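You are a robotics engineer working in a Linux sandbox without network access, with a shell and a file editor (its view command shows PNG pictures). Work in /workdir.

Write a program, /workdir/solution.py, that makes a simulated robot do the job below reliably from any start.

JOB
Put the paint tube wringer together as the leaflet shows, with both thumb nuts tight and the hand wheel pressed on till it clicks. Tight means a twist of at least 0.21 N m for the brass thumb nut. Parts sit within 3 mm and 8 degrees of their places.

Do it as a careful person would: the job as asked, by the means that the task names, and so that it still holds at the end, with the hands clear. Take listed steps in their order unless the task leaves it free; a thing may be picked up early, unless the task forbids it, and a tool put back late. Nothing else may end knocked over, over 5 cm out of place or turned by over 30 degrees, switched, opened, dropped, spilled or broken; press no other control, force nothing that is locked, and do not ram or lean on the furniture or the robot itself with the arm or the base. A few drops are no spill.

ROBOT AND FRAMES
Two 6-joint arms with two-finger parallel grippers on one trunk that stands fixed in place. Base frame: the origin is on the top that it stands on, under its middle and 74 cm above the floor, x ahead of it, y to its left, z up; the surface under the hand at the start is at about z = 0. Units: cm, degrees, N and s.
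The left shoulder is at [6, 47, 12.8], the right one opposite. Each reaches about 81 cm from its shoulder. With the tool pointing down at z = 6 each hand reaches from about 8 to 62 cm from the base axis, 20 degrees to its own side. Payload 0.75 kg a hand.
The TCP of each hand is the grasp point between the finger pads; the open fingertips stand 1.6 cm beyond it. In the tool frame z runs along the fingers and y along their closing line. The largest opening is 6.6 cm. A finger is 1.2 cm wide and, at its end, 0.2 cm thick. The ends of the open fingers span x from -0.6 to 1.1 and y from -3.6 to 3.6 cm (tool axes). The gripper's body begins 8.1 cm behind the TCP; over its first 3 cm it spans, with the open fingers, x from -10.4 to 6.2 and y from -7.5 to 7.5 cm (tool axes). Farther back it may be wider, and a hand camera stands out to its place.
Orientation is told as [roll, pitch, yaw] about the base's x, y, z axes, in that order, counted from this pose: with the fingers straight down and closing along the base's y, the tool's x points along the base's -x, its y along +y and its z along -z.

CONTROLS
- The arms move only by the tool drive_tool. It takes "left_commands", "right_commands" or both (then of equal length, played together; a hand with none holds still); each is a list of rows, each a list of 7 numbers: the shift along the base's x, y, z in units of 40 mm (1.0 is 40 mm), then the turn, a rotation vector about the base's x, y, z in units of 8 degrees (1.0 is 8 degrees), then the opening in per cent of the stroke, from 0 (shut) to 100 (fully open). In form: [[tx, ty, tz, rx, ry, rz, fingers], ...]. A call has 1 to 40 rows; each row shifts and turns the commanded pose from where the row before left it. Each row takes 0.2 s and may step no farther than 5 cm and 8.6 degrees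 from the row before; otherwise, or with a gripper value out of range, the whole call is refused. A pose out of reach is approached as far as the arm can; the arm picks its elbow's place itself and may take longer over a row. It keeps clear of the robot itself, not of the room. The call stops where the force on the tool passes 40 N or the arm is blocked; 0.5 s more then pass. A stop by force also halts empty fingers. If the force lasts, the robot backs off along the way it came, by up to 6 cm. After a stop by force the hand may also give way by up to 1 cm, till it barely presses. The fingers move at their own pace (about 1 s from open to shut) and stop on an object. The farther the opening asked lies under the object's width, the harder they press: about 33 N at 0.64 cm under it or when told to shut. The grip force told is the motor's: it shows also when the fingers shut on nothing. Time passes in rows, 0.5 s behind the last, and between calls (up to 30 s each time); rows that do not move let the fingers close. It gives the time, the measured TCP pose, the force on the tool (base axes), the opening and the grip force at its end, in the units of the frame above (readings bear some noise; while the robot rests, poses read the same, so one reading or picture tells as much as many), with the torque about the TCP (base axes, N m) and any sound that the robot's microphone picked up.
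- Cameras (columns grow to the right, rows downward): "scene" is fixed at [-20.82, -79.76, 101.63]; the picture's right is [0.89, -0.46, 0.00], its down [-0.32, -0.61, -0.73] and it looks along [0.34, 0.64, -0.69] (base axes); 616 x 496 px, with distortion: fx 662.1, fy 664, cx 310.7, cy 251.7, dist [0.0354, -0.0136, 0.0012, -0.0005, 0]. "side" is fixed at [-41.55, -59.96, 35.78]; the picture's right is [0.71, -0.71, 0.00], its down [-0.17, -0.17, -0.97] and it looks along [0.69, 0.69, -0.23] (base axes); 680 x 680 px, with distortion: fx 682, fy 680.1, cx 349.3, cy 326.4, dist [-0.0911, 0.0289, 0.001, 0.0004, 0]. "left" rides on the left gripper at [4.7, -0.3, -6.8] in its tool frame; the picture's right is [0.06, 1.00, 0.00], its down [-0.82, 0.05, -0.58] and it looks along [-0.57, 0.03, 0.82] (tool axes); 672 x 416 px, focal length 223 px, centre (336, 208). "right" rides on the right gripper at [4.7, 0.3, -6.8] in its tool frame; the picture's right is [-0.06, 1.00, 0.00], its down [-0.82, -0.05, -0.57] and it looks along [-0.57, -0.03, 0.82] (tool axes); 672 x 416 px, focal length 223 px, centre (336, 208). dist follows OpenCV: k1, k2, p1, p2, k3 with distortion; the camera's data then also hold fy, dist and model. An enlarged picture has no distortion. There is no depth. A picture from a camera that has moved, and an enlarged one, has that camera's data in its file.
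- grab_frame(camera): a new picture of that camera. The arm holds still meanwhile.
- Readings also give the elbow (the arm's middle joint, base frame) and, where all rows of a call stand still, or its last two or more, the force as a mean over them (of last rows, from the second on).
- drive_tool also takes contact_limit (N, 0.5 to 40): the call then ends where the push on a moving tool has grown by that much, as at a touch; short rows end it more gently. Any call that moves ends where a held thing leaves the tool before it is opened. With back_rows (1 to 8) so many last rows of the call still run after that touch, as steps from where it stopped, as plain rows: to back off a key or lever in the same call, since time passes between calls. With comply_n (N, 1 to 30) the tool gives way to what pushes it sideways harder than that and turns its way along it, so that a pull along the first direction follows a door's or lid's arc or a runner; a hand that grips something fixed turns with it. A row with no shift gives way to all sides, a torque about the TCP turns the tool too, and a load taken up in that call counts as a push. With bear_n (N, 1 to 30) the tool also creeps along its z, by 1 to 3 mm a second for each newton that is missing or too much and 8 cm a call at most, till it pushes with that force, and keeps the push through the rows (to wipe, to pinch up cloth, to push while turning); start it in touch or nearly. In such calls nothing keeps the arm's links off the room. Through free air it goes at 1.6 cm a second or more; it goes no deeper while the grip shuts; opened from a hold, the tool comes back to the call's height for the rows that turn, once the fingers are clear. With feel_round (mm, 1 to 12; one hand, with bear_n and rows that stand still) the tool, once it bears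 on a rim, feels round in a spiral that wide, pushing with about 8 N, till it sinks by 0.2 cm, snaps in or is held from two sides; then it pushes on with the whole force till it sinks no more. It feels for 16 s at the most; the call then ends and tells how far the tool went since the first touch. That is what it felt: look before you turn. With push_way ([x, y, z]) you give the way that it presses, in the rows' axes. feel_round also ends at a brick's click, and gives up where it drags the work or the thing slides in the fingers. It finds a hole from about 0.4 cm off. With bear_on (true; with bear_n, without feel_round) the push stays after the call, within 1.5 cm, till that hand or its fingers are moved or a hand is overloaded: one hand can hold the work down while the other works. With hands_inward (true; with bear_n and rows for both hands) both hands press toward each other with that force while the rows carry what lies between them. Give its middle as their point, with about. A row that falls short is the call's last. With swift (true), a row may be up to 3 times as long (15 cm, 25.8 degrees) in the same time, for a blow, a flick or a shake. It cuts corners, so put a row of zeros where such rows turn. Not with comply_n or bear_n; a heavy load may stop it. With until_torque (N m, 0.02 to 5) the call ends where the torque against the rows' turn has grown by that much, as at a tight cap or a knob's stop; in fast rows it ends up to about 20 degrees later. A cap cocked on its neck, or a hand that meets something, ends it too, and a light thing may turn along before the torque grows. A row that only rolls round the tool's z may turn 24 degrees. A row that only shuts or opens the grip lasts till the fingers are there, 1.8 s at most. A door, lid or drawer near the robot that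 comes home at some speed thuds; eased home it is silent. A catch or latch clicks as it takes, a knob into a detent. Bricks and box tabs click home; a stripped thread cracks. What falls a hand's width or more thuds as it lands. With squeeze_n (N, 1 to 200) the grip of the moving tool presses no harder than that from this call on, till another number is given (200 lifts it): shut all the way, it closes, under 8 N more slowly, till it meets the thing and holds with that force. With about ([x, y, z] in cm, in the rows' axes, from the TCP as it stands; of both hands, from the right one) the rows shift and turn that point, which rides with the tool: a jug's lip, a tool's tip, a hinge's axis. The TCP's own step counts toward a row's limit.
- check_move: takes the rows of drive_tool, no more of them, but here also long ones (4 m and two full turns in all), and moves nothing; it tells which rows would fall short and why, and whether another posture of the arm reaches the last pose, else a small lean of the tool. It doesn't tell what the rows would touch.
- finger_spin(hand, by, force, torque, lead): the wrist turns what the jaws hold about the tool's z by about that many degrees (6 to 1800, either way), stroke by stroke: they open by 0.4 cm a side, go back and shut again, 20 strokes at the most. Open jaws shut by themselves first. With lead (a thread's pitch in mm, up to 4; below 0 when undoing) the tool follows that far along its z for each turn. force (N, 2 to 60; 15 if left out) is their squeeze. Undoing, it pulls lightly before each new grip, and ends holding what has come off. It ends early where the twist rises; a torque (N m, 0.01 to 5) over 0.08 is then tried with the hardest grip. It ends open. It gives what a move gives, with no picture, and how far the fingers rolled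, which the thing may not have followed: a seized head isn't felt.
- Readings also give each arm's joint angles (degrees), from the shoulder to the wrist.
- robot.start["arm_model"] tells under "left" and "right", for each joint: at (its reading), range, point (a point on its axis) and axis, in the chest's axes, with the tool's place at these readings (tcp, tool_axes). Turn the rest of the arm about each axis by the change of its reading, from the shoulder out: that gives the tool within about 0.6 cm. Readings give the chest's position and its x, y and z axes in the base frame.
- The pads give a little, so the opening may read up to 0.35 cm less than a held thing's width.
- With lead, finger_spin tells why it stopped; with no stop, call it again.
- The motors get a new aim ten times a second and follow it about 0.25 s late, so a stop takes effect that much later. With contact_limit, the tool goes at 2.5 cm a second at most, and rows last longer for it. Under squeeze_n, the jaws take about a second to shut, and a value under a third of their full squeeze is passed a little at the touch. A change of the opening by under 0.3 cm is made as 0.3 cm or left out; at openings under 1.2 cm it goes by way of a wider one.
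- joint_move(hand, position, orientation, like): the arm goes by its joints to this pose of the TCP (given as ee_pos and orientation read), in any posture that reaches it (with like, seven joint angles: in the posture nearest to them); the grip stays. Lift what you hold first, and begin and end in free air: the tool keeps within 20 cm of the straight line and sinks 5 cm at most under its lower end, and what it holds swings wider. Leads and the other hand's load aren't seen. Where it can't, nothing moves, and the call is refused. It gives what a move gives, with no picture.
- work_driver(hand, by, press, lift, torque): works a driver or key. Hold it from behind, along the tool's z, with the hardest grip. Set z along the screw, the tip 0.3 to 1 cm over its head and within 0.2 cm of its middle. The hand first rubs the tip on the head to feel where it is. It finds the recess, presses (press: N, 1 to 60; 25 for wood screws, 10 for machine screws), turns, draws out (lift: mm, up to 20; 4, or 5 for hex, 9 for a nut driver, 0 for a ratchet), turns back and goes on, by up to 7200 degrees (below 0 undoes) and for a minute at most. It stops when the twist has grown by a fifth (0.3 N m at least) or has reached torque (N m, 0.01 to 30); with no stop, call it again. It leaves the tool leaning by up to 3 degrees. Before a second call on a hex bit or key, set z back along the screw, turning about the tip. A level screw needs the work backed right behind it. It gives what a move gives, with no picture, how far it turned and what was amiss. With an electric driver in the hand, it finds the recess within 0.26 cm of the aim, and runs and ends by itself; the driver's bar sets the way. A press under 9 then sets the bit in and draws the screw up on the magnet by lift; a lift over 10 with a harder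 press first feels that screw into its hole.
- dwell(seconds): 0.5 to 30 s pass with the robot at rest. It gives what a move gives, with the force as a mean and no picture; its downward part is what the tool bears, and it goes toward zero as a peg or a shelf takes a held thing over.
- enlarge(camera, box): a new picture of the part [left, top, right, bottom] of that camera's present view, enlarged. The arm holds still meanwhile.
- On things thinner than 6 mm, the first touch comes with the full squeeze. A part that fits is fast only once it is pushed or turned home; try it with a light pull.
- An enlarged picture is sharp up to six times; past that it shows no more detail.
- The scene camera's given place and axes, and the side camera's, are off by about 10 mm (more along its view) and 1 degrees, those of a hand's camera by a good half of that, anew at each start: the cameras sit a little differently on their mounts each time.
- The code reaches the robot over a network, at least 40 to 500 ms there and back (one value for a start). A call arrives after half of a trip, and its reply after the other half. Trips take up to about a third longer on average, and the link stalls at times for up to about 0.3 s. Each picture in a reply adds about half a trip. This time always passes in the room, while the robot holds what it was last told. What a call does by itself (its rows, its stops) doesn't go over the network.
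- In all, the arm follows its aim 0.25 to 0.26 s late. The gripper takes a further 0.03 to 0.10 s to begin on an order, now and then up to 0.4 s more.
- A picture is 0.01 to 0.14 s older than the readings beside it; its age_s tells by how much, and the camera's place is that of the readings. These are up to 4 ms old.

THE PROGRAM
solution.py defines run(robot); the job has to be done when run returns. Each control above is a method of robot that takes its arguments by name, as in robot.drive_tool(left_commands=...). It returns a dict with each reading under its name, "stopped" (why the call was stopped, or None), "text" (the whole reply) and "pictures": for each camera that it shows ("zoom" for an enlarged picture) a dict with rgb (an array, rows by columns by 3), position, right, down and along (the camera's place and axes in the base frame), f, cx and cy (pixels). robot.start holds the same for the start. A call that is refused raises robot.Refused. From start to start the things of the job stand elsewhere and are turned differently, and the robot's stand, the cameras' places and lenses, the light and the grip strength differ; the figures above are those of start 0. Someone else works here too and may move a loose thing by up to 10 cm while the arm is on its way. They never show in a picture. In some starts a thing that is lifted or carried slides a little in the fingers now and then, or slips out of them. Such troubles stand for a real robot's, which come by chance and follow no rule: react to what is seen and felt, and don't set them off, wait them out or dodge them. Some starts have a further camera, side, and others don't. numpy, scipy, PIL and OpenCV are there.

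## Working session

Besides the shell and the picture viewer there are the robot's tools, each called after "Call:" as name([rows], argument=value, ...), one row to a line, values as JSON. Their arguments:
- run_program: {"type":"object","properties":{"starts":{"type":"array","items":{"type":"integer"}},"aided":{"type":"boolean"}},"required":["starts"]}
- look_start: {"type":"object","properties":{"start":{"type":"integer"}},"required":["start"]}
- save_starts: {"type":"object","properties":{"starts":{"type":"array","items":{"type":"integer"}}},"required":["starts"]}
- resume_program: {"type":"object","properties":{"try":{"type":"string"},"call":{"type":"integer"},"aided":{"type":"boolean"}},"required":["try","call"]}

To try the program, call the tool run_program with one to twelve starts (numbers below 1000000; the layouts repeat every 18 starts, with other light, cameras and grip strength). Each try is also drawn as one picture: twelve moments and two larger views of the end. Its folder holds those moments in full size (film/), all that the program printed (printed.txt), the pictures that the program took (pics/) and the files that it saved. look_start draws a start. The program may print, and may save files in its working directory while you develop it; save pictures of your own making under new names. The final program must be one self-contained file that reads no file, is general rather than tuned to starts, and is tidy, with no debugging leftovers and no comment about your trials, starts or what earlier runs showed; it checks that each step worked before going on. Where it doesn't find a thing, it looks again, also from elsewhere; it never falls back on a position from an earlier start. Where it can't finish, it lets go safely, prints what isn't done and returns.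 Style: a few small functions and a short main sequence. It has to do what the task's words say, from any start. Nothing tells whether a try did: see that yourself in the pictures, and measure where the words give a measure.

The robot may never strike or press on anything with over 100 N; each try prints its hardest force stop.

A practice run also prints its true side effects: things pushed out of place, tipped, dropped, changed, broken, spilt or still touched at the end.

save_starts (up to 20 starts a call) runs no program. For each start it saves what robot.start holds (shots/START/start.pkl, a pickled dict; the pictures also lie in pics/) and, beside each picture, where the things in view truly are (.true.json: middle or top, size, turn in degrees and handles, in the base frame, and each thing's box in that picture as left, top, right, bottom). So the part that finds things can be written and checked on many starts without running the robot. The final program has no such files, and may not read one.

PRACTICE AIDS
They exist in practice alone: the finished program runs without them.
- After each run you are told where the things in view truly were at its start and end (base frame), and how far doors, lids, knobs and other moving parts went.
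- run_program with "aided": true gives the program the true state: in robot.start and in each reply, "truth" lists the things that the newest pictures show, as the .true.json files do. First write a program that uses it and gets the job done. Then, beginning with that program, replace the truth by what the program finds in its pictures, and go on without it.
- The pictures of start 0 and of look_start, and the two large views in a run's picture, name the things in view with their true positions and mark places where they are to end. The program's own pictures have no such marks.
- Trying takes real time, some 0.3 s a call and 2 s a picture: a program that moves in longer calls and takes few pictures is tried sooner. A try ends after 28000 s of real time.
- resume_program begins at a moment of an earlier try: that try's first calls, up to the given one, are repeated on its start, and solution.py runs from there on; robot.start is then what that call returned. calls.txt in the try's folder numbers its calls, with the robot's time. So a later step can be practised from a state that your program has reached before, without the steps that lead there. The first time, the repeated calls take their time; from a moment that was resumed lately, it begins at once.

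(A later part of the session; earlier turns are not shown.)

Call:
run_program(starts=[141,142,144,146,147,150,151,152,154,155,156,157])

```text
start 141: the program ran to its end; ended at 1837 s after 688 calls; force stops 0; side effects: none; picture: runs/049_start141/film.png
truly, at the start (base frame, cm): brass roller middle [20.0, 23.2, 2.4], turned -55.0 degrees; steel roller middle [26.5, 24.0, 2.4], turned -57.0 degrees; white spacer block middle [12.5, -4.3, 0.7], turned 79.0 degrees; red pressure block middle [16.3, -18.4, 1.3], turned 149.0 degrees; white spacer block middle [39.8, -26.1, 1.3], turned -65.0 degrees; red pressure block middle [6.5, -22.3, 0.7], turned 173.0 degrees; bridge plate middle [34.5, 24.0, 1.8], turned -90.0 degrees; tube bed middle [37.0, -11.4, 3.0], turned -90.0 degrees; brass thumb nut middle [28.1, -11.3, 1.3], turned -110.0 degrees; brass thumb nut middle [29.9, -34.0, 0.7], turned 74.0 degrees; hand wheel middle [32.8, -19.1, 2.1], turned 33.0 degrees; wringer frame middle [24.0, 4.0, 6.5], turned -90.0 degrees; wringer board middle [28.0, 4.0, 1.3], turned -90.0 degrees; wringer leaflet middle [55.0, 6.1, 13.3], turned -86.0 degrees
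truly, at the end (base frame, cm): brass roller middle [26.3, 4.0, 5.8], turned 4.0 degrees; steel roller middle [26.2, 4.8, 8.4], turned 2.0 degrees; white spacer block middle [26.5, 0.3, 7.1], turned 93.0 degrees; red pressure block middle [26.5, 0.3, 9.7], turned 93.0 degrees; white spacer block middle [25.9, 9.3, 7.1], turned -86.0 degrees; bridge plate middle [26.1, 4.8, 10.9], turned -86.0 degrees; tube bed middle [20.8, 4.3, 4.4], turned -87.0 degrees; brass thumb nut middle [28.0, 0.3, 12.0], turned -141.0 degrees; brass thumb nut middle [24.4, 9.1, 12.0], turned -20.0 degrees; hand wheel middle [26.7, -2.5, 5.8], turned 4.0 degrees; wringer frame middle [24.2, 4.6, 6.5], turned -86.0 degrees; wringer board middle [28.0, 4.1, 1.3], turned -90.0 degrees; saucer leaflet middle [57.9, 51.5, 13.3], turned -90.0 degrees; wringer leaflet middle [55.0, 6.1, 13.3], turned -86.0 degrees
red pressure block: let fall on purpose
thumb nut: let fall on purpose
thumb nut: let fall on purpose
The wringer is put together.

start 142: the program ran to its end; ended at 2192 s after 607 calls; force stops 0; side effects: none; picture: runs/049_start142/film.png
truly, at the start (base frame, cm): brass roller middle [20.0, 23.2, 2.4], turned -55.0 degrees; steel roller middle [26.5, 24.0, 2.4], turned -56.0 degrees; white spacer block middle [13.2, 2.5, 0.7], turned -118.0 degrees; red pressure block middle [27.0, -25.1, 1.3], turned -161.0 degrees; white spacer block middle [22.5, -14.8, 1.3], turned 21.0 degrees; red pressure block middle [8.7, -25.6, 0.7], turned -114.0 degrees; bridge plate middle [34.5, 24.0, 1.8], turned -90.0 degrees; tube bed middle [36.7, 1.4, 3.0], turned 52.0 degrees; brass thumb nut middle [14.9, -10.6, 0.8], turned -2.0 degrees; brass thumb nut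 middle [28.5, -19.3, 1.3], turned 62.0 degrees; hand wheel middle [39.2, -24.5, 2.1], turned 62.0 degrees; wringer leaflet middle [54.8, -5.8, 13.3], turned -93.0 degrees; wringer frame middle [24.0, 4.0, 6.5], turned -90.0 degrees; wringer board middle [28.0, 4.0, 1.3], turned -90.0 degrees
truly, at the end (base frame, cm): brass roller middle [26.0, 3.0, 5.8], turned -162.0 degrees; steel roller middle [25.6, 12.7, 4.9], turned 30.0 degrees; white spacer block middle [26.0, -0.6, 7.1], turned 90.0 degrees; red pressure block middle [27.0, -25.1, 1.3], turned -161.0 degrees; white spacer block middle [26.0, 8.4, 7.1], turned 90.0 degrees; red pressure block middle [8.7, -25.6, 0.7], turned -114.0 degrees; bridge plate middle [34.5, 24.0, 1.8], turned -90.0 degrees; tube bed middle [36.7, 1.4, 3.0], turned 52.0 degrees; brass thumb nut middle [14.9, -10.6, 0.8], turned -2.0 degrees; brass thumb nut middle [28.5, -19.3, 1.3], turned 62.0 degrees; hand wheel middle [39.2, -24.5, 2.1], turned 62.0 degrees; wringer frame middle [24.0, 4.0, 6.5], turned -90.0 degrees; wringer board middle [28.0, 4.0, 1.3], turned -90.0 degrees; saucer leaflet middle [57.9, 51.5, 13.3], turned -90.0 degrees; wringer leaflet middle [54.8, -5.8, 13.3], turned -93.0 degrees
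white spacer block: it does not show in its place
steel roller: let fall on purpose
steel roller: it is not to be seen
steel roller: it is not to be seen
steel roller: it is not to be seen
steel roller: it is not to be seen
steel roller: it is not to be seen
steel roller: it is not to be seen
steel roller: it is not to be seen
steel roller: it is not to be seen
Stopped, as the steel roller could not be fitted. Not done: steel roller, red pressure block, red pressure block, bridge plate, thumb nut, thumb nut, tube bed, hand wheel

start 144: the program ran to its end; ended at 1732 s after 677 calls; force stops 0; side effects: none; picture: runs/049_start144/film.png
truly, at the start (base frame, cm): brass roller middle [25.0, 28.2, 2.4], turned -54.0 degrees; steel roller middle [31.5, 29.0, 2.4], turned -55.0 degrees; white spacer block middle [19.7, 12.4, 0.7], turned 11.0 degrees; red pressure block middle [22.6, -14.8, 1.3], turned -112.0 degrees; white spacer block middle [19.5, -9.8, 0.7], turned -176.0 degrees; red pressure block middle [17.2, -24.1, 0.7], turned 146.0 degrees; bridge plate middle [39.5, 29.0, 1.8], turned -90.0 degrees; tube bed middle [39.4, -4.3, 3.0], turned -109.0 degrees; brass thumb nut middle [10.3, 0.6, 0.7], turned -158.0 degrees; brass thumb nut middle [31.5, -20.9, 1.3], turned 115.0 degrees; hand wheel middle [47.0, -21.3, 1.7], turned 150.0 degrees; wringer frame middle [29.0, 9.0, 6.5], turned -90.0 degrees; wringer board middle [33.0, 9.0, 1.3], turned -90.0 degrees; wringer leaflet middle [58.6, 6.8, 13.3], turned -88.0 degrees; saucer leaflet middle [62.8, 56.5, 13.3], turned -90.0 degrees
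truly, at the end (base frame, cm): brass roller middle [31.4, 9.5, 5.8], turned -172.0 degrees; steel roller middle [31.2, 10.3, 8.4], turned 6.0 degrees; white spacer block middle [31.7, 5.8, 7.1], turned -84.0 degrees; red pressure block middle [31.7, 5.8, 9.7], turned -84.0 degrees; white spacer block middle [30.8, 14.8, 7.1], turned 96.0 degrees; red pressure block middle [30.7, 14.7, 9.7], turned -84.0 degrees; bridge plate middle [31.2, 10.3, 10.9], turned -84.0 degrees; tube bed middle [25.9, 9.6, 4.4], turned 95.0 degrees; brass thumb nut middle [33.2, 5.9, 12.0], turned 126.0 degrees; brass thumb nut middle [29.3, 14.6, 12.0], turned 78.0 degrees; hand wheel middle [32.1, 3.0, 5.8], turned 6.0 degrees; wringer frame middle [29.3, 10.0, 6.5], turned -84.0 degrees; wringer board middle [33.0, 9.2, 1.3], turned -90.0 degrees
white spacer block: let fall on purpose
white spacer block: let fall on purpose
tube bed: let fall on purpose
The wringer is put together.

start 146: the program ran to its end; ended at 1792 s after 696 calls; force stops 0; side effects: none; picture: runs/049_start146/film.png
truly, at the start (base frame, cm): brass roller middle [20.0, 23.2, 2.4], turned -56.0 degrees; steel roller middle [26.5, 24.0, 2.4], turned -58.0 degrees; white spacer block middle [28.2, -10.9, 1.3], turned 5.0 degrees; red pressure block middle [22.3, -33.0, 0.7], turned -173.0 degrees; white spacer block middle [24.3, 15.7, 1.3], turned 107.0 degrees; red pressure block middle [7.1, -23.2, 0.7], turned -146.0 degrees; bridge plate middle [34.5, 24.0, 1.8], turned -90.0 degrees; tube bed middle [37.8, 11.4, 3.0], turned -95.0 degrees; brass thumb nut middle [6.7, -8.0, 0.7], turned -59.0 degrees; brass thumb nut middle [25.7, -28.1, 0.8], turned -71.0 degrees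; hand wheel middle [36.2, -20.3, 2.1], turned -85.0 degrees; wringer frame middle [24.0, 4.0, 6.5], turned -90.0 degrees; wringer leaflet middle [54.3, 2.3, 13.3], turned -84.0 degrees; wringer board middle [28.0, 4.0, 1.3], turned -90.0 degrees; saucer leaflet middle [57.9, 51.5, 13.3], turned -90.0 degrees
truly, at the end (base frame, cm): brass roller middle [26.0, 4.4, 5.8], turned 4.0 degrees; steel roller middle [25.9, 5.2, 8.4], turned 4.0 degrees; white spacer block middle [25.6, 9.7, 7.1], turned -87.0 degrees; red pressure block middle [25.6, 9.7, 9.7], turned -87.0 degrees; white spacer block middle [26.2, 0.7, 7.1], turned 93.0 degrees; red pressure block middle [26.1, 0.7, 9.7], turned 93.0 degrees; bridge plate middle [25.9, 5.3, 10.9], turned -87.0 degrees; tube bed middle [20.6, 4.8, 4.4], turned 93.0 degrees; brass thumb nut middle [27.7, 0.8, 12.0], turned -104.0 degrees; brass thumb nut middle [24.2, 9.6, 12.0], turned 179.0 degrees; hand wheel middle [26.4, -2.1, 5.8], turned -178.0 degrees; wringer frame middle [23.9, 5.1, 6.5], turned -87.0 degrees; wringer board middle [28.0, 4.1, 1.3], turned -90.0 degrees; saucer leaflet middle [57.9, 51.5, 13.3], turned -90.0 degrees
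brass roller: let fall on purpose
white spacer block: let fall on purpose
red pressure block: let fall on purpose
tube bed: it left the fingers
The wringer is put together.

start 147: the program ran to its end; ended at 1558 s after 651 calls; force stops 0; side effects: none; picture: runs/049_start147/film.png
truly, at the start (base frame, cm): brass roller middle [20.0, 23.2, 2.4], turned -56.0 degrees; steel roller middle [26.5, 24.0, 2.4], turned -57.0 degrees; white spacer block middle [15.0, 2.7, 0.8], turned -150.0 degrees; red pressure block middle [23.9, -23.6, 1.3], turned -50.0 degrees; white spacer block middle [25.6, -12.8, 1.3], turned 33.0 degrees; red pressure block middle [15.0, -29.8, 0.7], turned 52.0 degrees; bridge plate middle [34.5, 24.0, 1.8], turned -90.0 degrees; tube bed middle [34.9, 7.7, 3.0], turned 1.0 degrees; brass thumb nut middle [28.6, -6.4, 1.3], turned 81.0 degrees; brass thumb nut middle [1.8, -18.4, 0.7], turned -30.0 degrees; hand wheel middle [39.3, -24.6, 2.1], turned -102.0 degrees; wringer leaflet middle [54.1, -1.0, 13.3], turned -92.0 degrees; wringer frame middle [24.0, 4.0, 6.5], turned -90.0 degrees; wringer board middle [28.0, 4.0, 1.3], turned -90.0 degrees
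truly, at the end (base frame, cm): brass roller middle [26.0, 3.4, 5.8], turned -179.0 degrees; steel roller middle [26.0, 4.2, 8.4], turned 1.0 degrees; white spacer block middle [26.0, -0.3, 7.1], turned -90.0 degrees; red pressure block middle [26.0, -0.3, 9.7], turned -90.0 degrees; white spacer block middle [25.9, 8.7, 7.1], turned 90.0 degrees; red pressure block middle [26.0, 8.7, 9.7], turned 91.0 degrees; bridge plate middle [26.0, 4.3, 10.9], turned -90.0 degrees; tube bed middle [20.6, 4.2, 4.4], turned -90.0 degrees; brass thumb nut middle [27.5, -0.3, 12.0], turned 119.0 degrees; brass thumb nut middle [24.5, 8.7, 12.0], turned -81.0 degrees; hand wheel middle [26.1, -3.1, 5.8], turned 1.0 degrees; wringer frame middle [24.0, 4.2, 6.5], turned -90.0 degrees; wringer board middle [28.0, 4.1, 1.3], turned -90.0 degrees; saucer leaflet middle [57.9, 51.5, 13.3], turned -90.0 degrees
white spacer block: let fall on purpose
tube bed: let fall on purpose
hand wheel: let fall on purpose
The wringer is put together.

start 150: the program ran to its end; ended at 1585 s after 674 calls; force stops 0; side effects: none; picture: runs/049_start150/film.png
truly, at the start (base frame, cm): brass roller middle [25.0, 23.2, 2.4], turned -54.0 degrees; steel roller middle [31.5, 24.0, 2.4], turned -55.0 degrees; white spacer block middle [16.5, -4.3, 0.7], turned 165.0 degrees; red pressure block middle [19.6, -20.6, 0.9], turned 24.0 degrees; white spacer block middle [20.1, -14.9, 0.9], turned -159.0 degrees; red pressure block middle [6.0, -21.9, 0.7], turned -129.0 degrees; bridge plate middle [39.5, 24.0, 1.8], turned -90.0 degrees; tube bed middle [40.1, -1.7, 3.0], turned 48.0 degrees; brass thumb nut middle [28.5, -6.7, 1.3], turned -170.0 degrees; brass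 thumb nut middle [31.2, -26.2, 1.3], turned -17.0 degrees; hand wheel middle [36.3, -18.1, 2.1], turned -13.0 degrees; wringer frame middle [29.0, 4.0, 6.5], turned -90.0 degrees; wringer board middle [33.0, 4.0, 1.3], turned -90.0 degrees; wringer leaflet middle [58.4, -3.2, 13.3], turned -94.0 degrees
truly, at the end (base frame, cm): brass roller middle [31.3, 3.9, 5.8], turned 4.0 degrees; steel roller middle [31.2, 4.7, 8.4], turned 4.0 degrees; white spacer block middle [30.9, 9.2, 7.1], turned -87.0 degrees; red pressure block middle [30.9, 9.2, 9.7], turned 94.0 degrees; white spacer block middle [31.5, 0.2, 7.1], turned 93.0 degrees; red pressure block middle [31.5, 0.2, 9.7], turned -86.0 degrees; bridge plate middle [31.1, 4.8, 10.9], turned -86.0 degrees; tube bed middle [25.9, 4.3, 4.4], turned 94.0 degrees; brass thumb nut middle [33.0, 0.3, 12.0], turned -179.0 degrees; brass thumb nut middle [29.5, 9.1, 12.0], turned -84.0 degrees; hand wheel middle [31.7, -2.5, 5.8], turned 3.0 degrees; wringer frame middle [29.2, 4.6, 6.5], turned -86.0 degrees; wringer board middle [33.0, 4.1, 1.3], turned -90.0 degrees
white spacer block: let fall on purpose
white spacer block: let fall on purpose
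steel roller: let fall on purpose
The wringer is put together.

start 151: the program ran to its end; ended at 1795 s after 663 calls; force stops 0; side effects: none; picture: runs/049_start151/film.png
truly, at the start (base frame, cm): brass roller middle [25.0, 28.2, 2.4], turned -55.0 degrees; steel roller middle [31.5, 29.0, 2.4], turned -56.0 degrees; white spacer block middle [20.2, -6.0, 0.8], turned -173.0 degrees; red pressure block middle [12.2, -13.4, 0.7], turned -82.0 degrees; white spacer block middle [31.0, -8.8, 1.3], turned -36.0 degrees; red pressure block middle [12.8, -28.5, 0.7], turned 23.0 degrees; bridge plate middle [39.5, 29.0, 1.8], turned -90.0 degrees; tube bed middle [38.3, -8.8, 3.0], turned 20.0 degrees; brass thumb nut middle [12.0, 4.1, 0.7], turned 138.0 degrees; brass thumb nut middle [31.1, -14.4, 1.3], turned 122.0 degrees; hand wheel middle [44.0, -17.1, 2.1], turned -56.0 degrees; wringer frame middle [29.0, 9.0, 6.5], turned -90.0 degrees; wringer board middle [33.0, 9.0, 1.3], turned -90.0 degrees; wringer leaflet middle [58.1, 9.5, 13.3], turned -92.0 degrees
truly, at the end (base frame, cm): brass roller middle [31.1, 8.8, 5.8], turned -176.0 degrees; steel roller middle [31.0, 9.6, 8.4], turned 2.0 degrees; white spacer block middle [30.9, 14.1, 7.1], turned -88.0 degrees; red pressure block middle [31.1, 5.1, 9.7], turned -88.0 degrees; white spacer block middle [31.1, 5.1, 7.1], turned 92.0 degrees; red pressure block middle [30.9, 14.1, 9.7], turned -88.0 degrees; bridge plate middle [31.0, 9.7, 10.9], turned -88.0 degrees; tube bed middle [25.6, 9.4, 4.4], turned -88.0 degrees; brass thumb nut middle [32.6, 5.1, 12.0], turned 57.0 degrees; brass thumb nut middle [29.4, 14.0, 12.0], turned 42.0 degrees; hand wheel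 middle [31.3, 2.3, 5.8], turned -2.0 degrees; wringer frame middle [29.0, 9.5, 6.5], turned -88.0 degrees; wringer board middle [33.0, 9.1, 1.3], turned -90.0 degrees
white spacer block: it has moved
white spacer block: let fall on purpose
red pressure block: let fall on purpose
thumb nut: let fall on purpose
The wringer is put together.

start 152: the program ran to its end; ended at 1645 s after 675 calls; force stops 0; side effects: wringer nut was dropped, not set down; wringer bed was dropped, not set down; wringer bridge was dropped, not set down; picture: runs/049_start152/film.png
truly, at the start (base frame, cm): brass roller middle [20.0, 23.2, 2.4], turned -53.0 degrees; steel roller middle [26.5, 24.0, 2.4], turned -54.0 degrees; white spacer block middle [13.4, -9.0, 0.7], turned -179.0 degrees; red pressure block middle [25.6, -24.0, 1.3], turned 152.0 degrees; white spacer block middle [19.5, -13.7, 1.3], turned -90.0 degrees; red pressure block middle [9.6, -29.8, 0.7], turned -167.0 degrees; bridge plate middle [34.5, 24.0, 1.8], turned -90.0 degrees; tube bed middle [36.4, -15.6, 3.0], turned -147.0 degrees; brass thumb nut middle [18.1, -7.9, 1.3], turned 100.0 degrees; brass thumb nut middle [29.4, -18.4, 1.3], turned -79.0 degrees; hand wheel middle [36.7, -28.4, 1.7], turned 152.0 degrees; wringer frame middle [24.0, 4.0, 6.5], turned -90.0 degrees; wringer board middle [28.0, 4.0, 1.3], turned -90.0 degrees; wringer leaflet middle [51.5, 4.0, 13.3], turned -90.0 degrees
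truly, at the end (base frame, cm): brass roller middle [26.1, 3.7, 5.8], turned -178.0 degrees; steel roller middle [26.0, 4.5, 8.4], turned 2.0 degrees; white spacer block middle [25.8, 9.1, 7.1], turned -88.0 degrees; red pressure block middle [25.8, 9.0, 9.7], turned 92.0 degrees; white spacer block middle [26.1, 0.0, 7.1], turned -88.0 degrees; red pressure block middle [26.1, 0.0, 9.7], turned 92.0 degrees; bridge plate middle [26.0, 4.5, 10.9], turned -88.0 degrees; tube bed middle [20.6, 4.4, 4.4], turned -89.0 degrees; brass thumb nut middle [27.6, 0.1, 12.0], turned 81.0 degrees; brass thumb nut middle [24.4, 9.0, 12.0], turned -30.0 degrees; hand wheel middle [26.3, -2.7, 5.8], turned -178.0 degrees; wringer frame middle [24.0, 4.5, 6.5], turned -88.0 degrees; wringer board middle [28.0, 4.1, 1.3], turned -90.0 degrees; saucer leaflet middle [57.9, 51.5, 13.3], turned -90.0 degrees; wringer leaflet middle [51.5, 4.0, 13.3], turned -90.0 degrees
bridge plate: let fall on purpose
thumb nut: let fall on purpose
tube bed: let fall on purpose
The wringer is put together.

start 154: the program ran to its end; ended at 1646 s after 669 calls; force stops 0; side effects: none; picture: runs/049_start154/film.png
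truly, at the start (base frame, cm): brass roller middle [25.0, 28.2, 2.4], turned -54.0 degrees; steel roller middle [31.5, 29.0, 2.4], turned -56.0 degrees; white spacer block middle [14.4, 1.2, 0.7], turned 40.0 degrees; red pressure block middle [11.2, -10.6, 0.7], turned 161.0 degrees; white spacer block middle [46.4, -15.7, 0.9], turned 172.0 degrees; red pressure block middle [13.9, -27.2, 0.7], turned -119.0 degrees; bridge plate middle [39.5, 29.0, 1.8], turned -90.0 degrees; tube bed middle [40.2, 2.1, 3.0], turned -93.0 degrees; brass thumb nut middle [16.1, -6.1, 0.7], turned 77.0 degrees; brass thumb nut middle [29.7, -16.9, 1.3], turned -88.0 degrees; hand wheel middle [37.4, -21.4, 2.1], turned -92.0 degrees; wringer frame middle [29.0, 9.0, 6.5], turned -90.0 degrees; wringer board middle [33.0, 9.0, 1.3], turned -90.0 degrees; wringer leaflet middle [59.2, 9.6, 13.3], turned -86.0 degrees
truly, at the end (base frame, cm): brass roller middle [30.8, 9.1, 5.8], turned -177.0 degrees; steel roller middle [30.7, 9.9, 8.4], turned 2.0 degrees; white spacer block middle [30.9, 5.4, 7.1], turned 91.0 degrees; red pressure block middle [30.8, 5.4, 9.7], turned -88.0 degrees; white spacer block middle [30.6, 14.5, 7.1], turned -88.0 degrees; red pressure block middle [30.6, 14.5, 9.7], turned -88.0 degrees; bridge plate middle [30.8, 10.0, 10.9], turned -89.0 degrees; tube bed middle [25.4, 9.8, 4.4], turned -89.0 degrees; brass thumb nut middle [32.4, 5.5, 12.0], turned 46.0 degrees; brass thumb nut middle [29.1, 14.4, 12.0], turned 96.0 degrees; hand wheel middle [31.0, 2.7, 5.8], turned 2.0 degrees; wringer frame middle [28.7, 9.9, 6.5], turned -88.0 degrees; wringer board middle [32.9, 9.1, 1.3], turned -90.0 degrees
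red pressure block: let fall on purpose
thumb nut: let fall on purpose
tube bed: let fall on purpose
The wringer is put together.

start 155: the program ran to its end; ended at 1521 s after 626 calls; force stops 0; side effects: roller steel was dropped, not set down; wringer nut was dropped, not set down; roller brass was dropped, not set down; picture: runs/049_start155/film.png
truly, at the start (base frame, cm): brass roller middle [25.0, 28.2, 2.4], turned -56.0 degrees; steel roller middle [31.5, 29.0, 2.4], turned -57.0 degrees; white spacer block middle [18.0, 9.4, 0.7], turned 151.0 degrees; red pressure block middle [33.6, -24.1, 0.7], turned -75.0 degrees; white spacer block middle [41.1, -13.8, 1.3], turned 24.0 degrees; red pressure block middle [24.6, -26.3, 0.7], turned 91.0 degrees; bridge plate middle [39.5, 29.0, 1.8], turned -90.0 degrees; tube bed middle [41.9, 3.4, 3.0], turned -90.0 degrees; brass thumb nut middle [10.8, 4.0, 0.7], turned -74.0 degrees; brass thumb nut middle [34.7, -13.9, 1.3], turned 66.0 degrees; hand wheel middle [41.6, -21.8, 2.1], turned -87.0 degrees; wringer frame middle [29.0, 9.0, 6.5], turned -90.0 degrees; wringer board middle [33.0, 9.0, 1.3], turned -90.0 degrees; wringer leaflet middle [58.7, 2.1, 13.3], turned -92.0 degrees
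truly, at the end (base frame, cm): brass roller middle [30.6, 8.6, 5.8], turned -171.0 degrees; steel roller middle [30.6, 9.4, 8.4], turned -2.0 degrees; white spacer block middle [30.5, 4.9, 7.1], turned -92.0 degrees; red pressure block middle [30.7, 13.9, 9.7], turned -91.0 degrees; white spacer block middle [30.7, 13.9, 7.1], turned 89.0 degrees; red pressure block middle [30.5, 4.9, 9.7], turned 89.0 degrees; bridge plate middle [30.6, 9.4, 10.9], turned -91.0 degrees; tube bed middle [25.3, 9.4, 4.4], turned -91.0 degrees; brass thumb nut middle [32.0, 4.8, 12.0], turned 73.0 degrees; brass thumb nut middle [29.2, 13.9, 12.0], turned -4.0 degrees; hand wheel middle [30.5, 2.1, 5.8], turned 0.0 degrees; wringer frame middle [28.6, 9.4, 6.5], turned -91.0 degrees; wringer board middle [33.0, 9.1, 1.3], turned -90.0 degrees
brass roller: let fall on purpose
steel roller: let fall on purpose
thumb nut: let fall on purpose
The wringer is put together.

start 156: the program ran to its end; ended at 2328 s after 641 calls; force stops 0; side effects: none; picture: runs/049_start156/film.png
truly, at the start (base frame, cm): brass roller middle [25.0, 28.2, 2.4], turned -53.0 degrees; steel roller middle [31.5, 29.0, 2.4], turned -55.0 degrees; white spacer block middle [11.3, 4.5, 0.7], turned -120.0 degrees; red pressure block middle [28.3, -25.8, 0.7], turned 117.0 degrees; white spacer block middle [27.8, -7.6, 1.3], turned -117.0 degrees; red pressure block middle [7.2, -17.8, 0.7], turned 45.0 degrees; bridge plate middle [39.5, 29.0, 1.8], turned -90.0 degrees; tube bed middle [38.8, -11.7, 3.0], turned -138.0 degrees; brass thumb nut middle [24.1, -3.0, 1.3], turned 14.0 degrees; brass thumb nut middle [8.9, -12.6, 0.7], turned -120.0 degrees; hand wheel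 middle [35.6, -21.4, 2.1], turned 100.0 degrees; wringer frame middle [29.0, 9.0, 6.5], turned -90.0 degrees; wringer board middle [33.0, 9.0, 1.3], turned -90.0 degrees; wringer leaflet middle [58.4, 8.2, 13.3], turned -93.0 degrees
truly, at the end (base frame, cm): brass roller middle [31.0, 8.1, 5.8], turned -169.0 degrees; steel roller middle [30.5, 16.6, 5.8], turned -10.0 degrees; white spacer block middle [31.0, 4.4, 7.1], turned -90.0 degrees; red pressure block middle [28.3, -25.8, 0.7], turned 117.0 degrees; white spacer block middle [31.0, 13.4, 7.1], turned -90.0 degrees; red pressure block middle [7.2, -17.8, 0.7], turned 45.0 degrees; bridge plate middle [39.5, 29.0, 1.8], turned -90.0 degrees; tube bed middle [38.8, -11.7, 3.0], turned -138.0 degrees; brass thumb nut middle [24.1, -3.0, 1.3], turned 14.0 degrees; brass thumb nut middle [8.9, -12.6, 0.7], turned -120.0 degrees; hand wheel middle [35.6, -21.4, 2.1], turned 100.0 degrees; wringer frame middle [29.0, 9.0, 6.5], turned -90.0 degrees; wringer board middle [33.0, 9.0, 1.3], turned -90.0 degrees
white spacer block: let fall on purpose
steel roller: let fall on purpose
steel roller: it is not to be seen
steel roller: it is not to be seen
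steel roller: it is not to be seen
steel roller: it is not to be seen
steel roller: it is not to be seen
steel roller: it is not to be seen
steel roller: it is not to be seen
steel roller: it is not to be seen
Stopped, as the steel roller could not be fitted. Not done: steel roller, red pressure block, red pressure block, bridge plate, thumb nut, thumb nut, tube bed, hand wheel

start 157: the program ran to its end; ended at 2410 s after 729 calls; force stops 0; side effects: none; picture: runs/049_start157/film.png
truly, at the start (base frame, cm): brass roller middle [20.0, 23.2, 2.4], turned -56.0 degrees; steel roller middle [26.5, 24.0, 2.4], turned -57.0 degrees; white spacer block middle [12.9, 5.6, 0.7], turned -80.0 degrees; red pressure block middle [10.3, -17.7, 0.7], turned 43.0 degrees; white spacer block middle [28.3, -11.9, 1.3], turned -105.0 degrees; red pressure block middle [5.1, -21.5, 0.7], turned -123.0 degrees; bridge plate middle [34.5, 24.0, 1.8], turned -90.0 degrees; tube bed middle [36.6, -4.4, 3.0], turned -115.0 degrees; brass thumb nut middle [10.4, -3.0, 0.7], turned -18.0 degrees; brass thumb nut middle [27.6, -29.9, 0.7], turned 4.0 degrees; hand wheel middle [35.2, -21.0, 2.1], turned -107.0 degrees; wringer frame middle [24.0, 4.0, 6.5], turned -90.0 degrees; wringer board middle [28.0, 4.0, 1.3], turned -90.0 degrees; wringer leaflet middle [54.7, 2.2, 13.3], turned -86.0 degrees; saucer leaflet middle [57.9, 51.5, 13.3], turned -90.0 degrees
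truly, at the end (base frame, cm): brass roller middle [25.9, 3.1, 5.8], turned -2.0 degrees; steel roller middle [26.0, 3.9, 8.4], turned 180.0 degrees; white spacer block middle [26.0, -0.6, 7.1], turned 90.0 degrees; red pressure block middle [26.0, 8.4, 9.7], turned 90.0 degrees; white spacer block middle [26.0, 8.5, 7.1], turned 90.0 degrees; red pressure block middle [26.0, -0.6, 9.7], turned -90.0 degrees; bridge plate middle [26.9, 4.2, 10.9], turned -102.0 degrees; tube bed middle [36.6, -4.4, 3.0], turned -115.0 degrees; brass thumb nut middle [10.4, -3.0, 0.7], turned -18.0 degrees; brass thumb nut middle [27.5, -0.6, 12.6], turned 94.0 degrees; hand wheel middle [35.2, -21.0, 2.1], turned -107.0 degrees; wringer frame middle [24.0, 4.0, 6.5], turned -90.0 degrees; wringer board middle [28.0, 4.0, 1.3], turned -90.0 degrees; saucer leaflet middle [57.9, 51.5, 13.3], turned -90.0 degrees
bridge plate: let fall on purpose
thumb nut: let fall on purpose
thumb nut: it does not show in the fingers
thumb nut: it does not show in its place
thumb nut: the frame does not show where it stood
thumb nut: it is not to be seen
thumb nut: the frame does not show where it stood
thumb nut: it has moved
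thumb nut: it is not to be seen
thumb nut: the frame does not show where it stood
thumb nut: it is not to be seen
Stopped, as the thumb nut could not be fitted. Not done: thumb nut, thumb nut, tube bed, hand wheel
```

```bash
cd /workdir; cat src/[a-y]_*.py > solution.py; wc solution.py; wc -l src/*.py; ls runs | tail -15; cat dev/lg.sh
```

```text
 1492  9821 73077 solution.py
  147 src/a_geo.py
  154 src/b_pic.py
  203 src/c_shapes.py
  224 src/d_kin.py
  165 src/e_cal.py
  102 src/f_see.py
  234 src/g_pick.py
  210 src/h_fit.py
   53 src/m_main.py
  259 src/z_dev.py
 1751 total
048_start134
048_start135
048_start140
049_start141
049_start142
049_start144
049_start146
049_start147
049_start150
049_start151
049_start152
049_start154
049_start155
049_start156
049_start157
#!/bin/bash
# lg.sh run from to [all]
awk -v a=${2:-0} -v b=${3:-99999} '$1>=a && $1<=b' /workdir/runs/$1/log.txt | if [ -z "$4" ]; then grep -v '^ *[0-9]* *[0-9.]* *\. drive' | grep -v '> see_\|> plan\|> approach\|< inspect\|> survey\|> line_up\|< approach\|< take\|< fetch'; else cat; fi | sed 's/  */ /g' | cut -c1-220
```

```bash
cd /workdir; cat src/h_fit.py; cat src/m_main.py
```

```text
# ---------------------------------------------------------------- fitting the parts

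TIGHT, AMPLE = 0.28, 0.36  # N m at the wrist: the 0.21 asked for plus the wrist's friction, and that with a reserve
FIRM = 20  # N: a push that is not far from sliding the frame
ASKEW = 0.75  # cm: a part that seems this far out of line has missed its place


def goal(bench, hand, short=0.0):
    """The tool's pose with the held part this far short of its place."""
    home = bench.frame @ hand.part.place
    R = hand.part.kind.align(home[:3, :3] @ hand.grip.pose[:3, :3] @ hand.held[:3, :3], home[:3, :3])
    return pose(home[:3, 3] - short * way_in(bench, hand.part), R) @ inv(hand.held)


def shortfall(bench, part, T):
    """How far a part at pose T still has to go."""
    return (bench.frame @ part.place - T)[:3, 3] @ way_in(bench, part)


def astray(bench, part, T):
    """How far a part at pose T is out of line with its place, at its worst corner."""
    home = bench.frame @ part.place
    lined = pose(home[:3, 3] - shortfall(bench, part, T) * way_in(bench, part), part.kind.align(T[:3, :3], home[:3, :3]))
    return np.linalg.norm(apply(T - lined, part.kind.shape.corners), axis=1).max()


def line_up(bench, hand):
    """Brings the held part just short of where it meets the frame, and in line with its place."""
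    kind = hand.part.kind
    visit(bench, hand, goal(bench, hand, kind.entry + 4))
    if kind is PLATE:  # it hides the frame, which has to be seen from beside it
        hand.move(pose(-7 * bench.frame[:3, 0]) @ goal(bench, hand, kind.entry + 2.5), pace=2)
        see_frame(bench, hand)
    for short in (2.5, 0.6):
        hand.move(goal(bench, hand, kind.entry + short), pace=1.2)
        see_held(bench, hand)
        if kind is not PLATE:
            see_frame(bench, hand)
    hand.nudge(apply(hand.held, kind.keys), apply(goal(bench, hand) @ hand.held, kind.keys), way_in(bench, hand.part), kind.play)


def creep_in(bench, hand):
    """Lets the held part creep toward its place till it gets no farther. Tells whether it is in."""
    part, left = hand.part, shortfall(bench, hand.part, hand.load)
    for _ in range(4):
        hand.bear(way_in(bench, part), left + 2, 5)
        before, left = left, shortfall(bench, part, hand.load)
        if left < part.kind.loose + 0.2 or before - left < 0.15:
            break
    if part.kind is NUT:  # on its stud it stands hardly lower than on top of it
        see_held(bench, hand)
        see_frame(bench, hand)
        if shortfall(bench, part, hand.load) < -0.25:
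            raise Mishap('it slides down its stud, so it is the wrong way up')
        if astray(bench, part, hand.load) > ASKEW:
            return False
    return part.fitted or shortfall(bench, part, hand.load) < part.kind.loose + 0.35


def feel_in(bench, hand):
    hand.bear(way_in(bench, hand.part), 0, 9, feel_round=4)
    return creep_in(bench, hand)


def hold_down(bench, hand):
    """Sets the shut fingers on the bridge plate, and leaves them pressing there."""
    hand.opening = 0
    hand.travel(bench.frame @ pose([SLOT_X, 0, STUD_TOP + 2], downward(roll=-30)))
    hand.bear(-Z, 3, 12, bear_on=True)


def press_home(bench, hand):
    """Presses the wheel harder and harder till it clicks; before the frame would slide, the other hand holds that.
    If nothing is heard, a light pull tells whether the wheel is fast."""
    wheel, way = hand.part, way_in(bench, hand.part)
    for force in range(14, 27, 2):
        if force == FIRM and not wheel.fitted:
            hold_down(bench, bench.hands['left'])
        if wheel.fitted or hand.reply['stopped']:
            break
        hand.bear(way, 1.5, force)
    hand.bear(way, 2, 1)
    if not wheel.fitted:
        hand.bear(-way, 3, 6)
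        wheel.fitted |= shortfall(bench, wheel, hand.load) < WHEEL.loose + 0.2
        hand.bear(-way, 2, 1)
    return wheel.fitted


def slide_in(bench, hand):
    """Puts the held part into its place. Where it sticks in line, it feels for the way in; else it draws back and begins anew."""
    part = hand.part
    for n in range(4):
        lodged = n == 0 and shortfall(bench, part, hand.load) < part.kind.entry and astray(bench, part, hand.load) < 0.4
        if not lodged and draw_out(bench, hand):
            line_up(bench, hand)
        if creep_in(bench, hand) or astray(bench, part, hand.load) < 0.55 + 0.15 * n and feel_in(bench, hand):
            if part.kind is not WHEEL or press_home(bench, hand):
                return
    raise Mishap('it will not go in')


def check(bench, hand, part, grip):
    """Looks whether the part shows in its place, from over this grip. One that has stuck on its way in is taken again."""
    see_frame(bench, hand, part)
    kind, home = part.kind, bench.frame @ part.place
    view = hand.look(home[:3, 3], kind.shape.radius + 1.5, bench.cover(part))
    guesses = [pose(-short * way_in(bench, part)) @ home for short in np.arange(0, kind.entry + 0.1, 0.3)]
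    agrees, T = search(view, kind.shape, guesses, leeway(0.2, 3))
    part.fitted = agrees > 0.54 and shortfall(bench, part, T) < kind.loose + 0.3 and astray(bench, part, T) < ASKEW and kind is not WHEEL
    if agrees > 0.54 and not part.fitted:
        grasp(bench, hand, part, grip, T)
    return part.fitted or hand.part is part


def fit_part(bench, hand):
    part, grip = hand.part, hand.grip
    slide_in(bench, hand)
    hand.let_go(min(grip.width + (3 * GAP if part.kind.loose else GAP), WIDEST))
    hand.move(backed(hand.tool, 6), pace=1.2)
    if not (part.fitted or check(bench, hand, part, grip)):
        raise Mishap('it does not show in its place')


def reach_nut(bench, hand, nut):
    """Winds the wrist back and brings the open fingers down round a nut on its stud. Gives how high it stands."""
    hand.anchor()
    hand.roll(-160)
    hand.sense()
    down, seat = way_in(bench, nut), bench.frame @ nut.place
    view = hand.look(seat[:3, 3], 3, bench.cover(nut))
    agrees, T = search(view, NUT.shape, [pose(-short * down) @ seat for short in (0, 0.3, 0.6)], leeway((1.2, 1.2, 0.15), 1))
    if agrees < 0.45:
        raise Mishap('it does not show on its stud')
    high = shortfall(bench, nut, T)
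    bench.frame = pose((T - seat)[:3, 3] + high * down) @ bench.frame  # the strokes shift the frame a little
    T = pose(T[:3, 3] + (high - FINGERTIP - 0.05) * down, onto(hand.tool[:3, 2], down) @ hand.tool[:3, :3]) @ pose(-0.25 * X)
    for _ in range(4):
        hand.move(T, pace=1.2)
        if (abs(inv(T) @ hand.tool)[:3, 3] < (0.25, 0.5, 0.25)).all():
            break
    return high


def draw_tight(hand):
    """Turns a nut on by small steps in the hardest grip, and gives the most that the torque came to."""
    hand.set_fingers(0)
    most = 0.0
    for _ in range(10):
        most = max(most, hand.roll(np.degrees(hand.q[5]) + 3))
        if most > AMPLE:
            break
    return most


def tighten(bench, nut):
    """Runs a nut down its stud, stroke by stroke, then draws it tight."""
    hand, snug, torques = bench.hands[nut.hand], False, []
    for n in range(20):
        high = reach_nut(bench, hand, nut)
        if snug and high < 0.3:
            torques.append(draw_tight(hand))
            nut.tight, snug = max(torques) > (AMPLE if len(torques) < 3 else TIGHT), torques[-1] > 0.18
        else:
            hand.set_fingers(0, squeeze=23)
            hand.roll(160, until_torque=0.12, **({'bear_n': 3} if n < 2 else {}))  # pressed down till its thread has caught
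            snug = bool(hand.reply['stopped']) or high < 0
        hand.let_go(4.4)
        hand.move(backed(hand.tool, 3), pace=2)
        if nut.tight:
            return
    raise Mishap('it does not get tight')


# ---------------------------------------------------------------- after a mishap

def put_aside(bench, hand):
    """Lowers what the hand holds onto a free place till it touches, and leaves it there."""
    part, R = hand.part, onto(hand.tool[:3, 2], -Z) @ hand.tool[:3, :3]
    drop = min(part.kind.shape.radius, 4) + FINGERTIP + 1
    places = free_spots(bench, part)
    spot = places[np.argmin([strain(hand, pose(p + 3 * Z, R), WIDEST, bench.obstacles(part)) + 0.05 * n for n, p in enumerate(places)])]
    visit(bench, hand, pose(spot + drop * Z, R))
    hand.bear(-Z, drop + 1, 3)
    hand.let_go(min(hand.width + 2 * GAP, WIDEST))
    hand.move(backed(hand.tool, STANDOFF), pace=2)
    inspect(bench, hand, part, spot, 3)


def free_hands(bench):
    """Gets both hands empty and up into free air. What sticks in the frame is left there."""
    for hand in bench.hands.values():
        if hand.part and not hand.part.fitted and draw_out(bench, hand):
            put_aside(bench, hand)
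        hand.let_go(min(hand.width + GAP, WIDEST))
        hand.move(above(hand.tool), pace=2)
        hand.opening = WIDEST


def recover(bench, part):
    """Frees the hands. A part that has been lost from sight may be in its place after all."""
    free_hands(bench)
    hand = bench.hands[part.hand]
    fitting = [grip for grip in part.kind.grips if fitting_strain(bench, hand, part, grip) < np.inf]
    for grip in sorted(fitting, key=lambda grip: grip.cost)[:2 if part.pose is None else 0]:
        visit(bench, hand, backed(bench.frame @ part.place @ grip.pose, 7))
        if check(bench, hand, part, grip):
            return


# ---------------------------------------------------------------- the job

def prepare(bench):
    calibrate(bench)
    find_leaflet(bench)
    survey(bench, bench.parts)


def advance(bench, part):
    """Takes the next step with a part: fetches it, fits it or tightens it."""
    hand = bench.hands[part.hand]
    if part.fitted:
        tighten(bench, part)
    elif hand.part:
        fit_part(bench, hand)
    else:
        fetch(bench, part)


def assemble(bench, part):
    """Works at one part till it is done, and starts over after each mishap."""
    step = advance
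    for _ in range(18):
        try:
            step(bench, part)
            step = advance
        except Mishap as mishap:
            print(f'{part.name}: {mishap}')
            step = recover if step is advance else advance
        if part.done:
            return
        if sum(hand.knocks for hand in bench.hands.values()) > 3:
            raise Mishap('the arms keep meeting something unseen')
    raise Mishap(f'the {part.name} could not be fitted')


def run(robot):
    bench = Bench(robot)
    try:
        prepare(bench)
        for part in bench.parts:
            assemble(bench, part)
        print('The wringer is put together.')
    except Mishap as mishap:
        print(f'Stopped, as {mishap}. Not done:', ', '.join(part.name for part in bench.parts if not part.done))
    try:
        free_hands(bench)
        for hand in bench.hands.values():
            hand.travel(station(hand))
    except Mishap as mishap:
        print(f'The hands could not be withdrawn, as {mishap}.')
```

```bash
cd /workdir; cat runs/049_start157/printed.txt | head -40; dev/lg.sh 049_start157 0 9999 | grep -n -i "plate" | head -60
```

```text
bridge plate: let fall on purpose
thumb nut: let fall on purpose
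thumb nut: it does not show in the fingers
thumb nut: it does not show in its place
thumb nut: the frame does not show where it stood
thumb nut: it is not to be seen
thumb nut: the frame does not show where it stood
thumb nut: it has moved
thumb nut: it is not to be seen
thumb nut: the frame does not show where it stood
thumb nut: it is not to be seen
Stopped, as the thumb nut could not be fitted. Not done: thumb nut, thumb nut, tube bed, hand wheel
19: 28 89.0 > inspect left bridge plate [34.49 23.98 1.83]
20: 29 89.0 see PLATE 0.83 [34.43 24.01 1.78] rot [-0.2 0.2 0.4] #11 up [-0. -0. 1.] OK [0.83 0.15 0.5 ]
296: 240 776.9 CHECKPOINT before bridge plate real 2197 cpu 332
297: 240 776.9 > fetch bridge plate
299: 241 787.1 > inspect left bridge plate [34.43 24.01 1.78]
300: 242 787.1 see PLATE 0.68 [34.56 24.08 1.84] rot [-0.1 0.4 0.6] #129 up [-0.01 -0. 1. ] OK [0.68 0.13 0.36 0.68 0.68 0.68 0.28 0.1 0.21 0.17 0.36 0.39 0.24 0.68]
301: 242 787.1 > grasp left bridge plate grip(w4.6 z[ 0. 0. -1.] p[0. 0. 0.7] True) [34.56 24.08 1.84]
302: 244 802.0 see PLATE 0.81 [34.54 24.08 1.89] rot [-0.2 0.3 0.7] #130
304: 250 811.4 see PLATE 0.70 [34.73 23.83 6.3 ] rot [2.4 0.8 0.9] #131
306: 250 811.4 CHECKPOINT holding bridge plate real 2270 cpu 346
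309: 252 817.4 DROPPED bridge plate [31.09 15.74 19. ]
311: 252 817.4 CHECKPOINT mishap bridge plate real 2279 cpu 346
312: 252 817.4 > recover bridge plate
313: 257 826.2 > check left bridge plate grip(w4.6 z[ 0. 0. -1.] p[0. 0. 0.7] True)
317: 259 826.2 see PLATE 0.32 [25.89 4.37 10.81] rot [ 9. -4.9 2.8] #134
319: 260 838.0 > check left bridge plate grip(w4.6 z[ 0. 0. -1.] p[0. 0. 0.7] True)
322: 262 838.0 see PLATE 0.26 [26.55 3.92 10.95] rot [-5.4 -0.2 0.5] #137
325: 262 838.0 CHECKPOINT before bridge plate real 2318 cpu 351
326: 262 838.0 > fetch bridge plate
327: 264 850.2 > inspect left bridge plate [32.23 16.82 1.21]
328: 265 850.2 see PLATE 0.74 [32.14 16.84 2.15] rot [-3.9 0.3 4.6] #138 up [-0.01 -0.07 1. ] OK [0.74 0.2 0.45 0.74 0.74 0.36 0.22 0.36 0.18 0.45 0.52 0.34]
331: 266 881.1 > inspect left bridge plate [32.14 16.84 2.15]
332: 267 881.1 see PLATE 0.76 [32. 17.03 2.12] rot [-3.5 0.7 4.7] #139 up [-0.02 -0.06 1. ] OK [0.56 0.16 0.19 0.76]
333: 267 881.1 > grasp left bridge plate grip(w4.6 z[ 0. 0. -1.] p[0. 0. 0.7] True) [32. 17.03 2.12]
334: 269 886.3 see PLATE 0.78 [32.01 17.03 2.13] rot [-3.5 0.9 4.8] #140
335: 273 892.9 see PLATE 0.84 [32.17 16.86 6.4 ] rot [-3.4 0.3 4.9] #141
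337: 273 892.9 CHECKPOINT holding bridge plate real 2420 cpu 380
341: 278 904.4 see PLATE 0.85 [25.96 4.15 15.22] rot [-0.2 -0.4 0.5] #144
343: 280 907.0 see PLATE 0.82 [25.77 4.31 13.23] rot [-0.4 0.3 0.7] #145
349: 284 918.1 > check left bridge plate grip(w4.6 z[ 0. 0. -1.] p[0. 0. 0.7] True)
352: 286 918.1 see PLATE 0.74 [25.83 4. 10.85] rot [ 1.1 0.2 -0.1] #148
```

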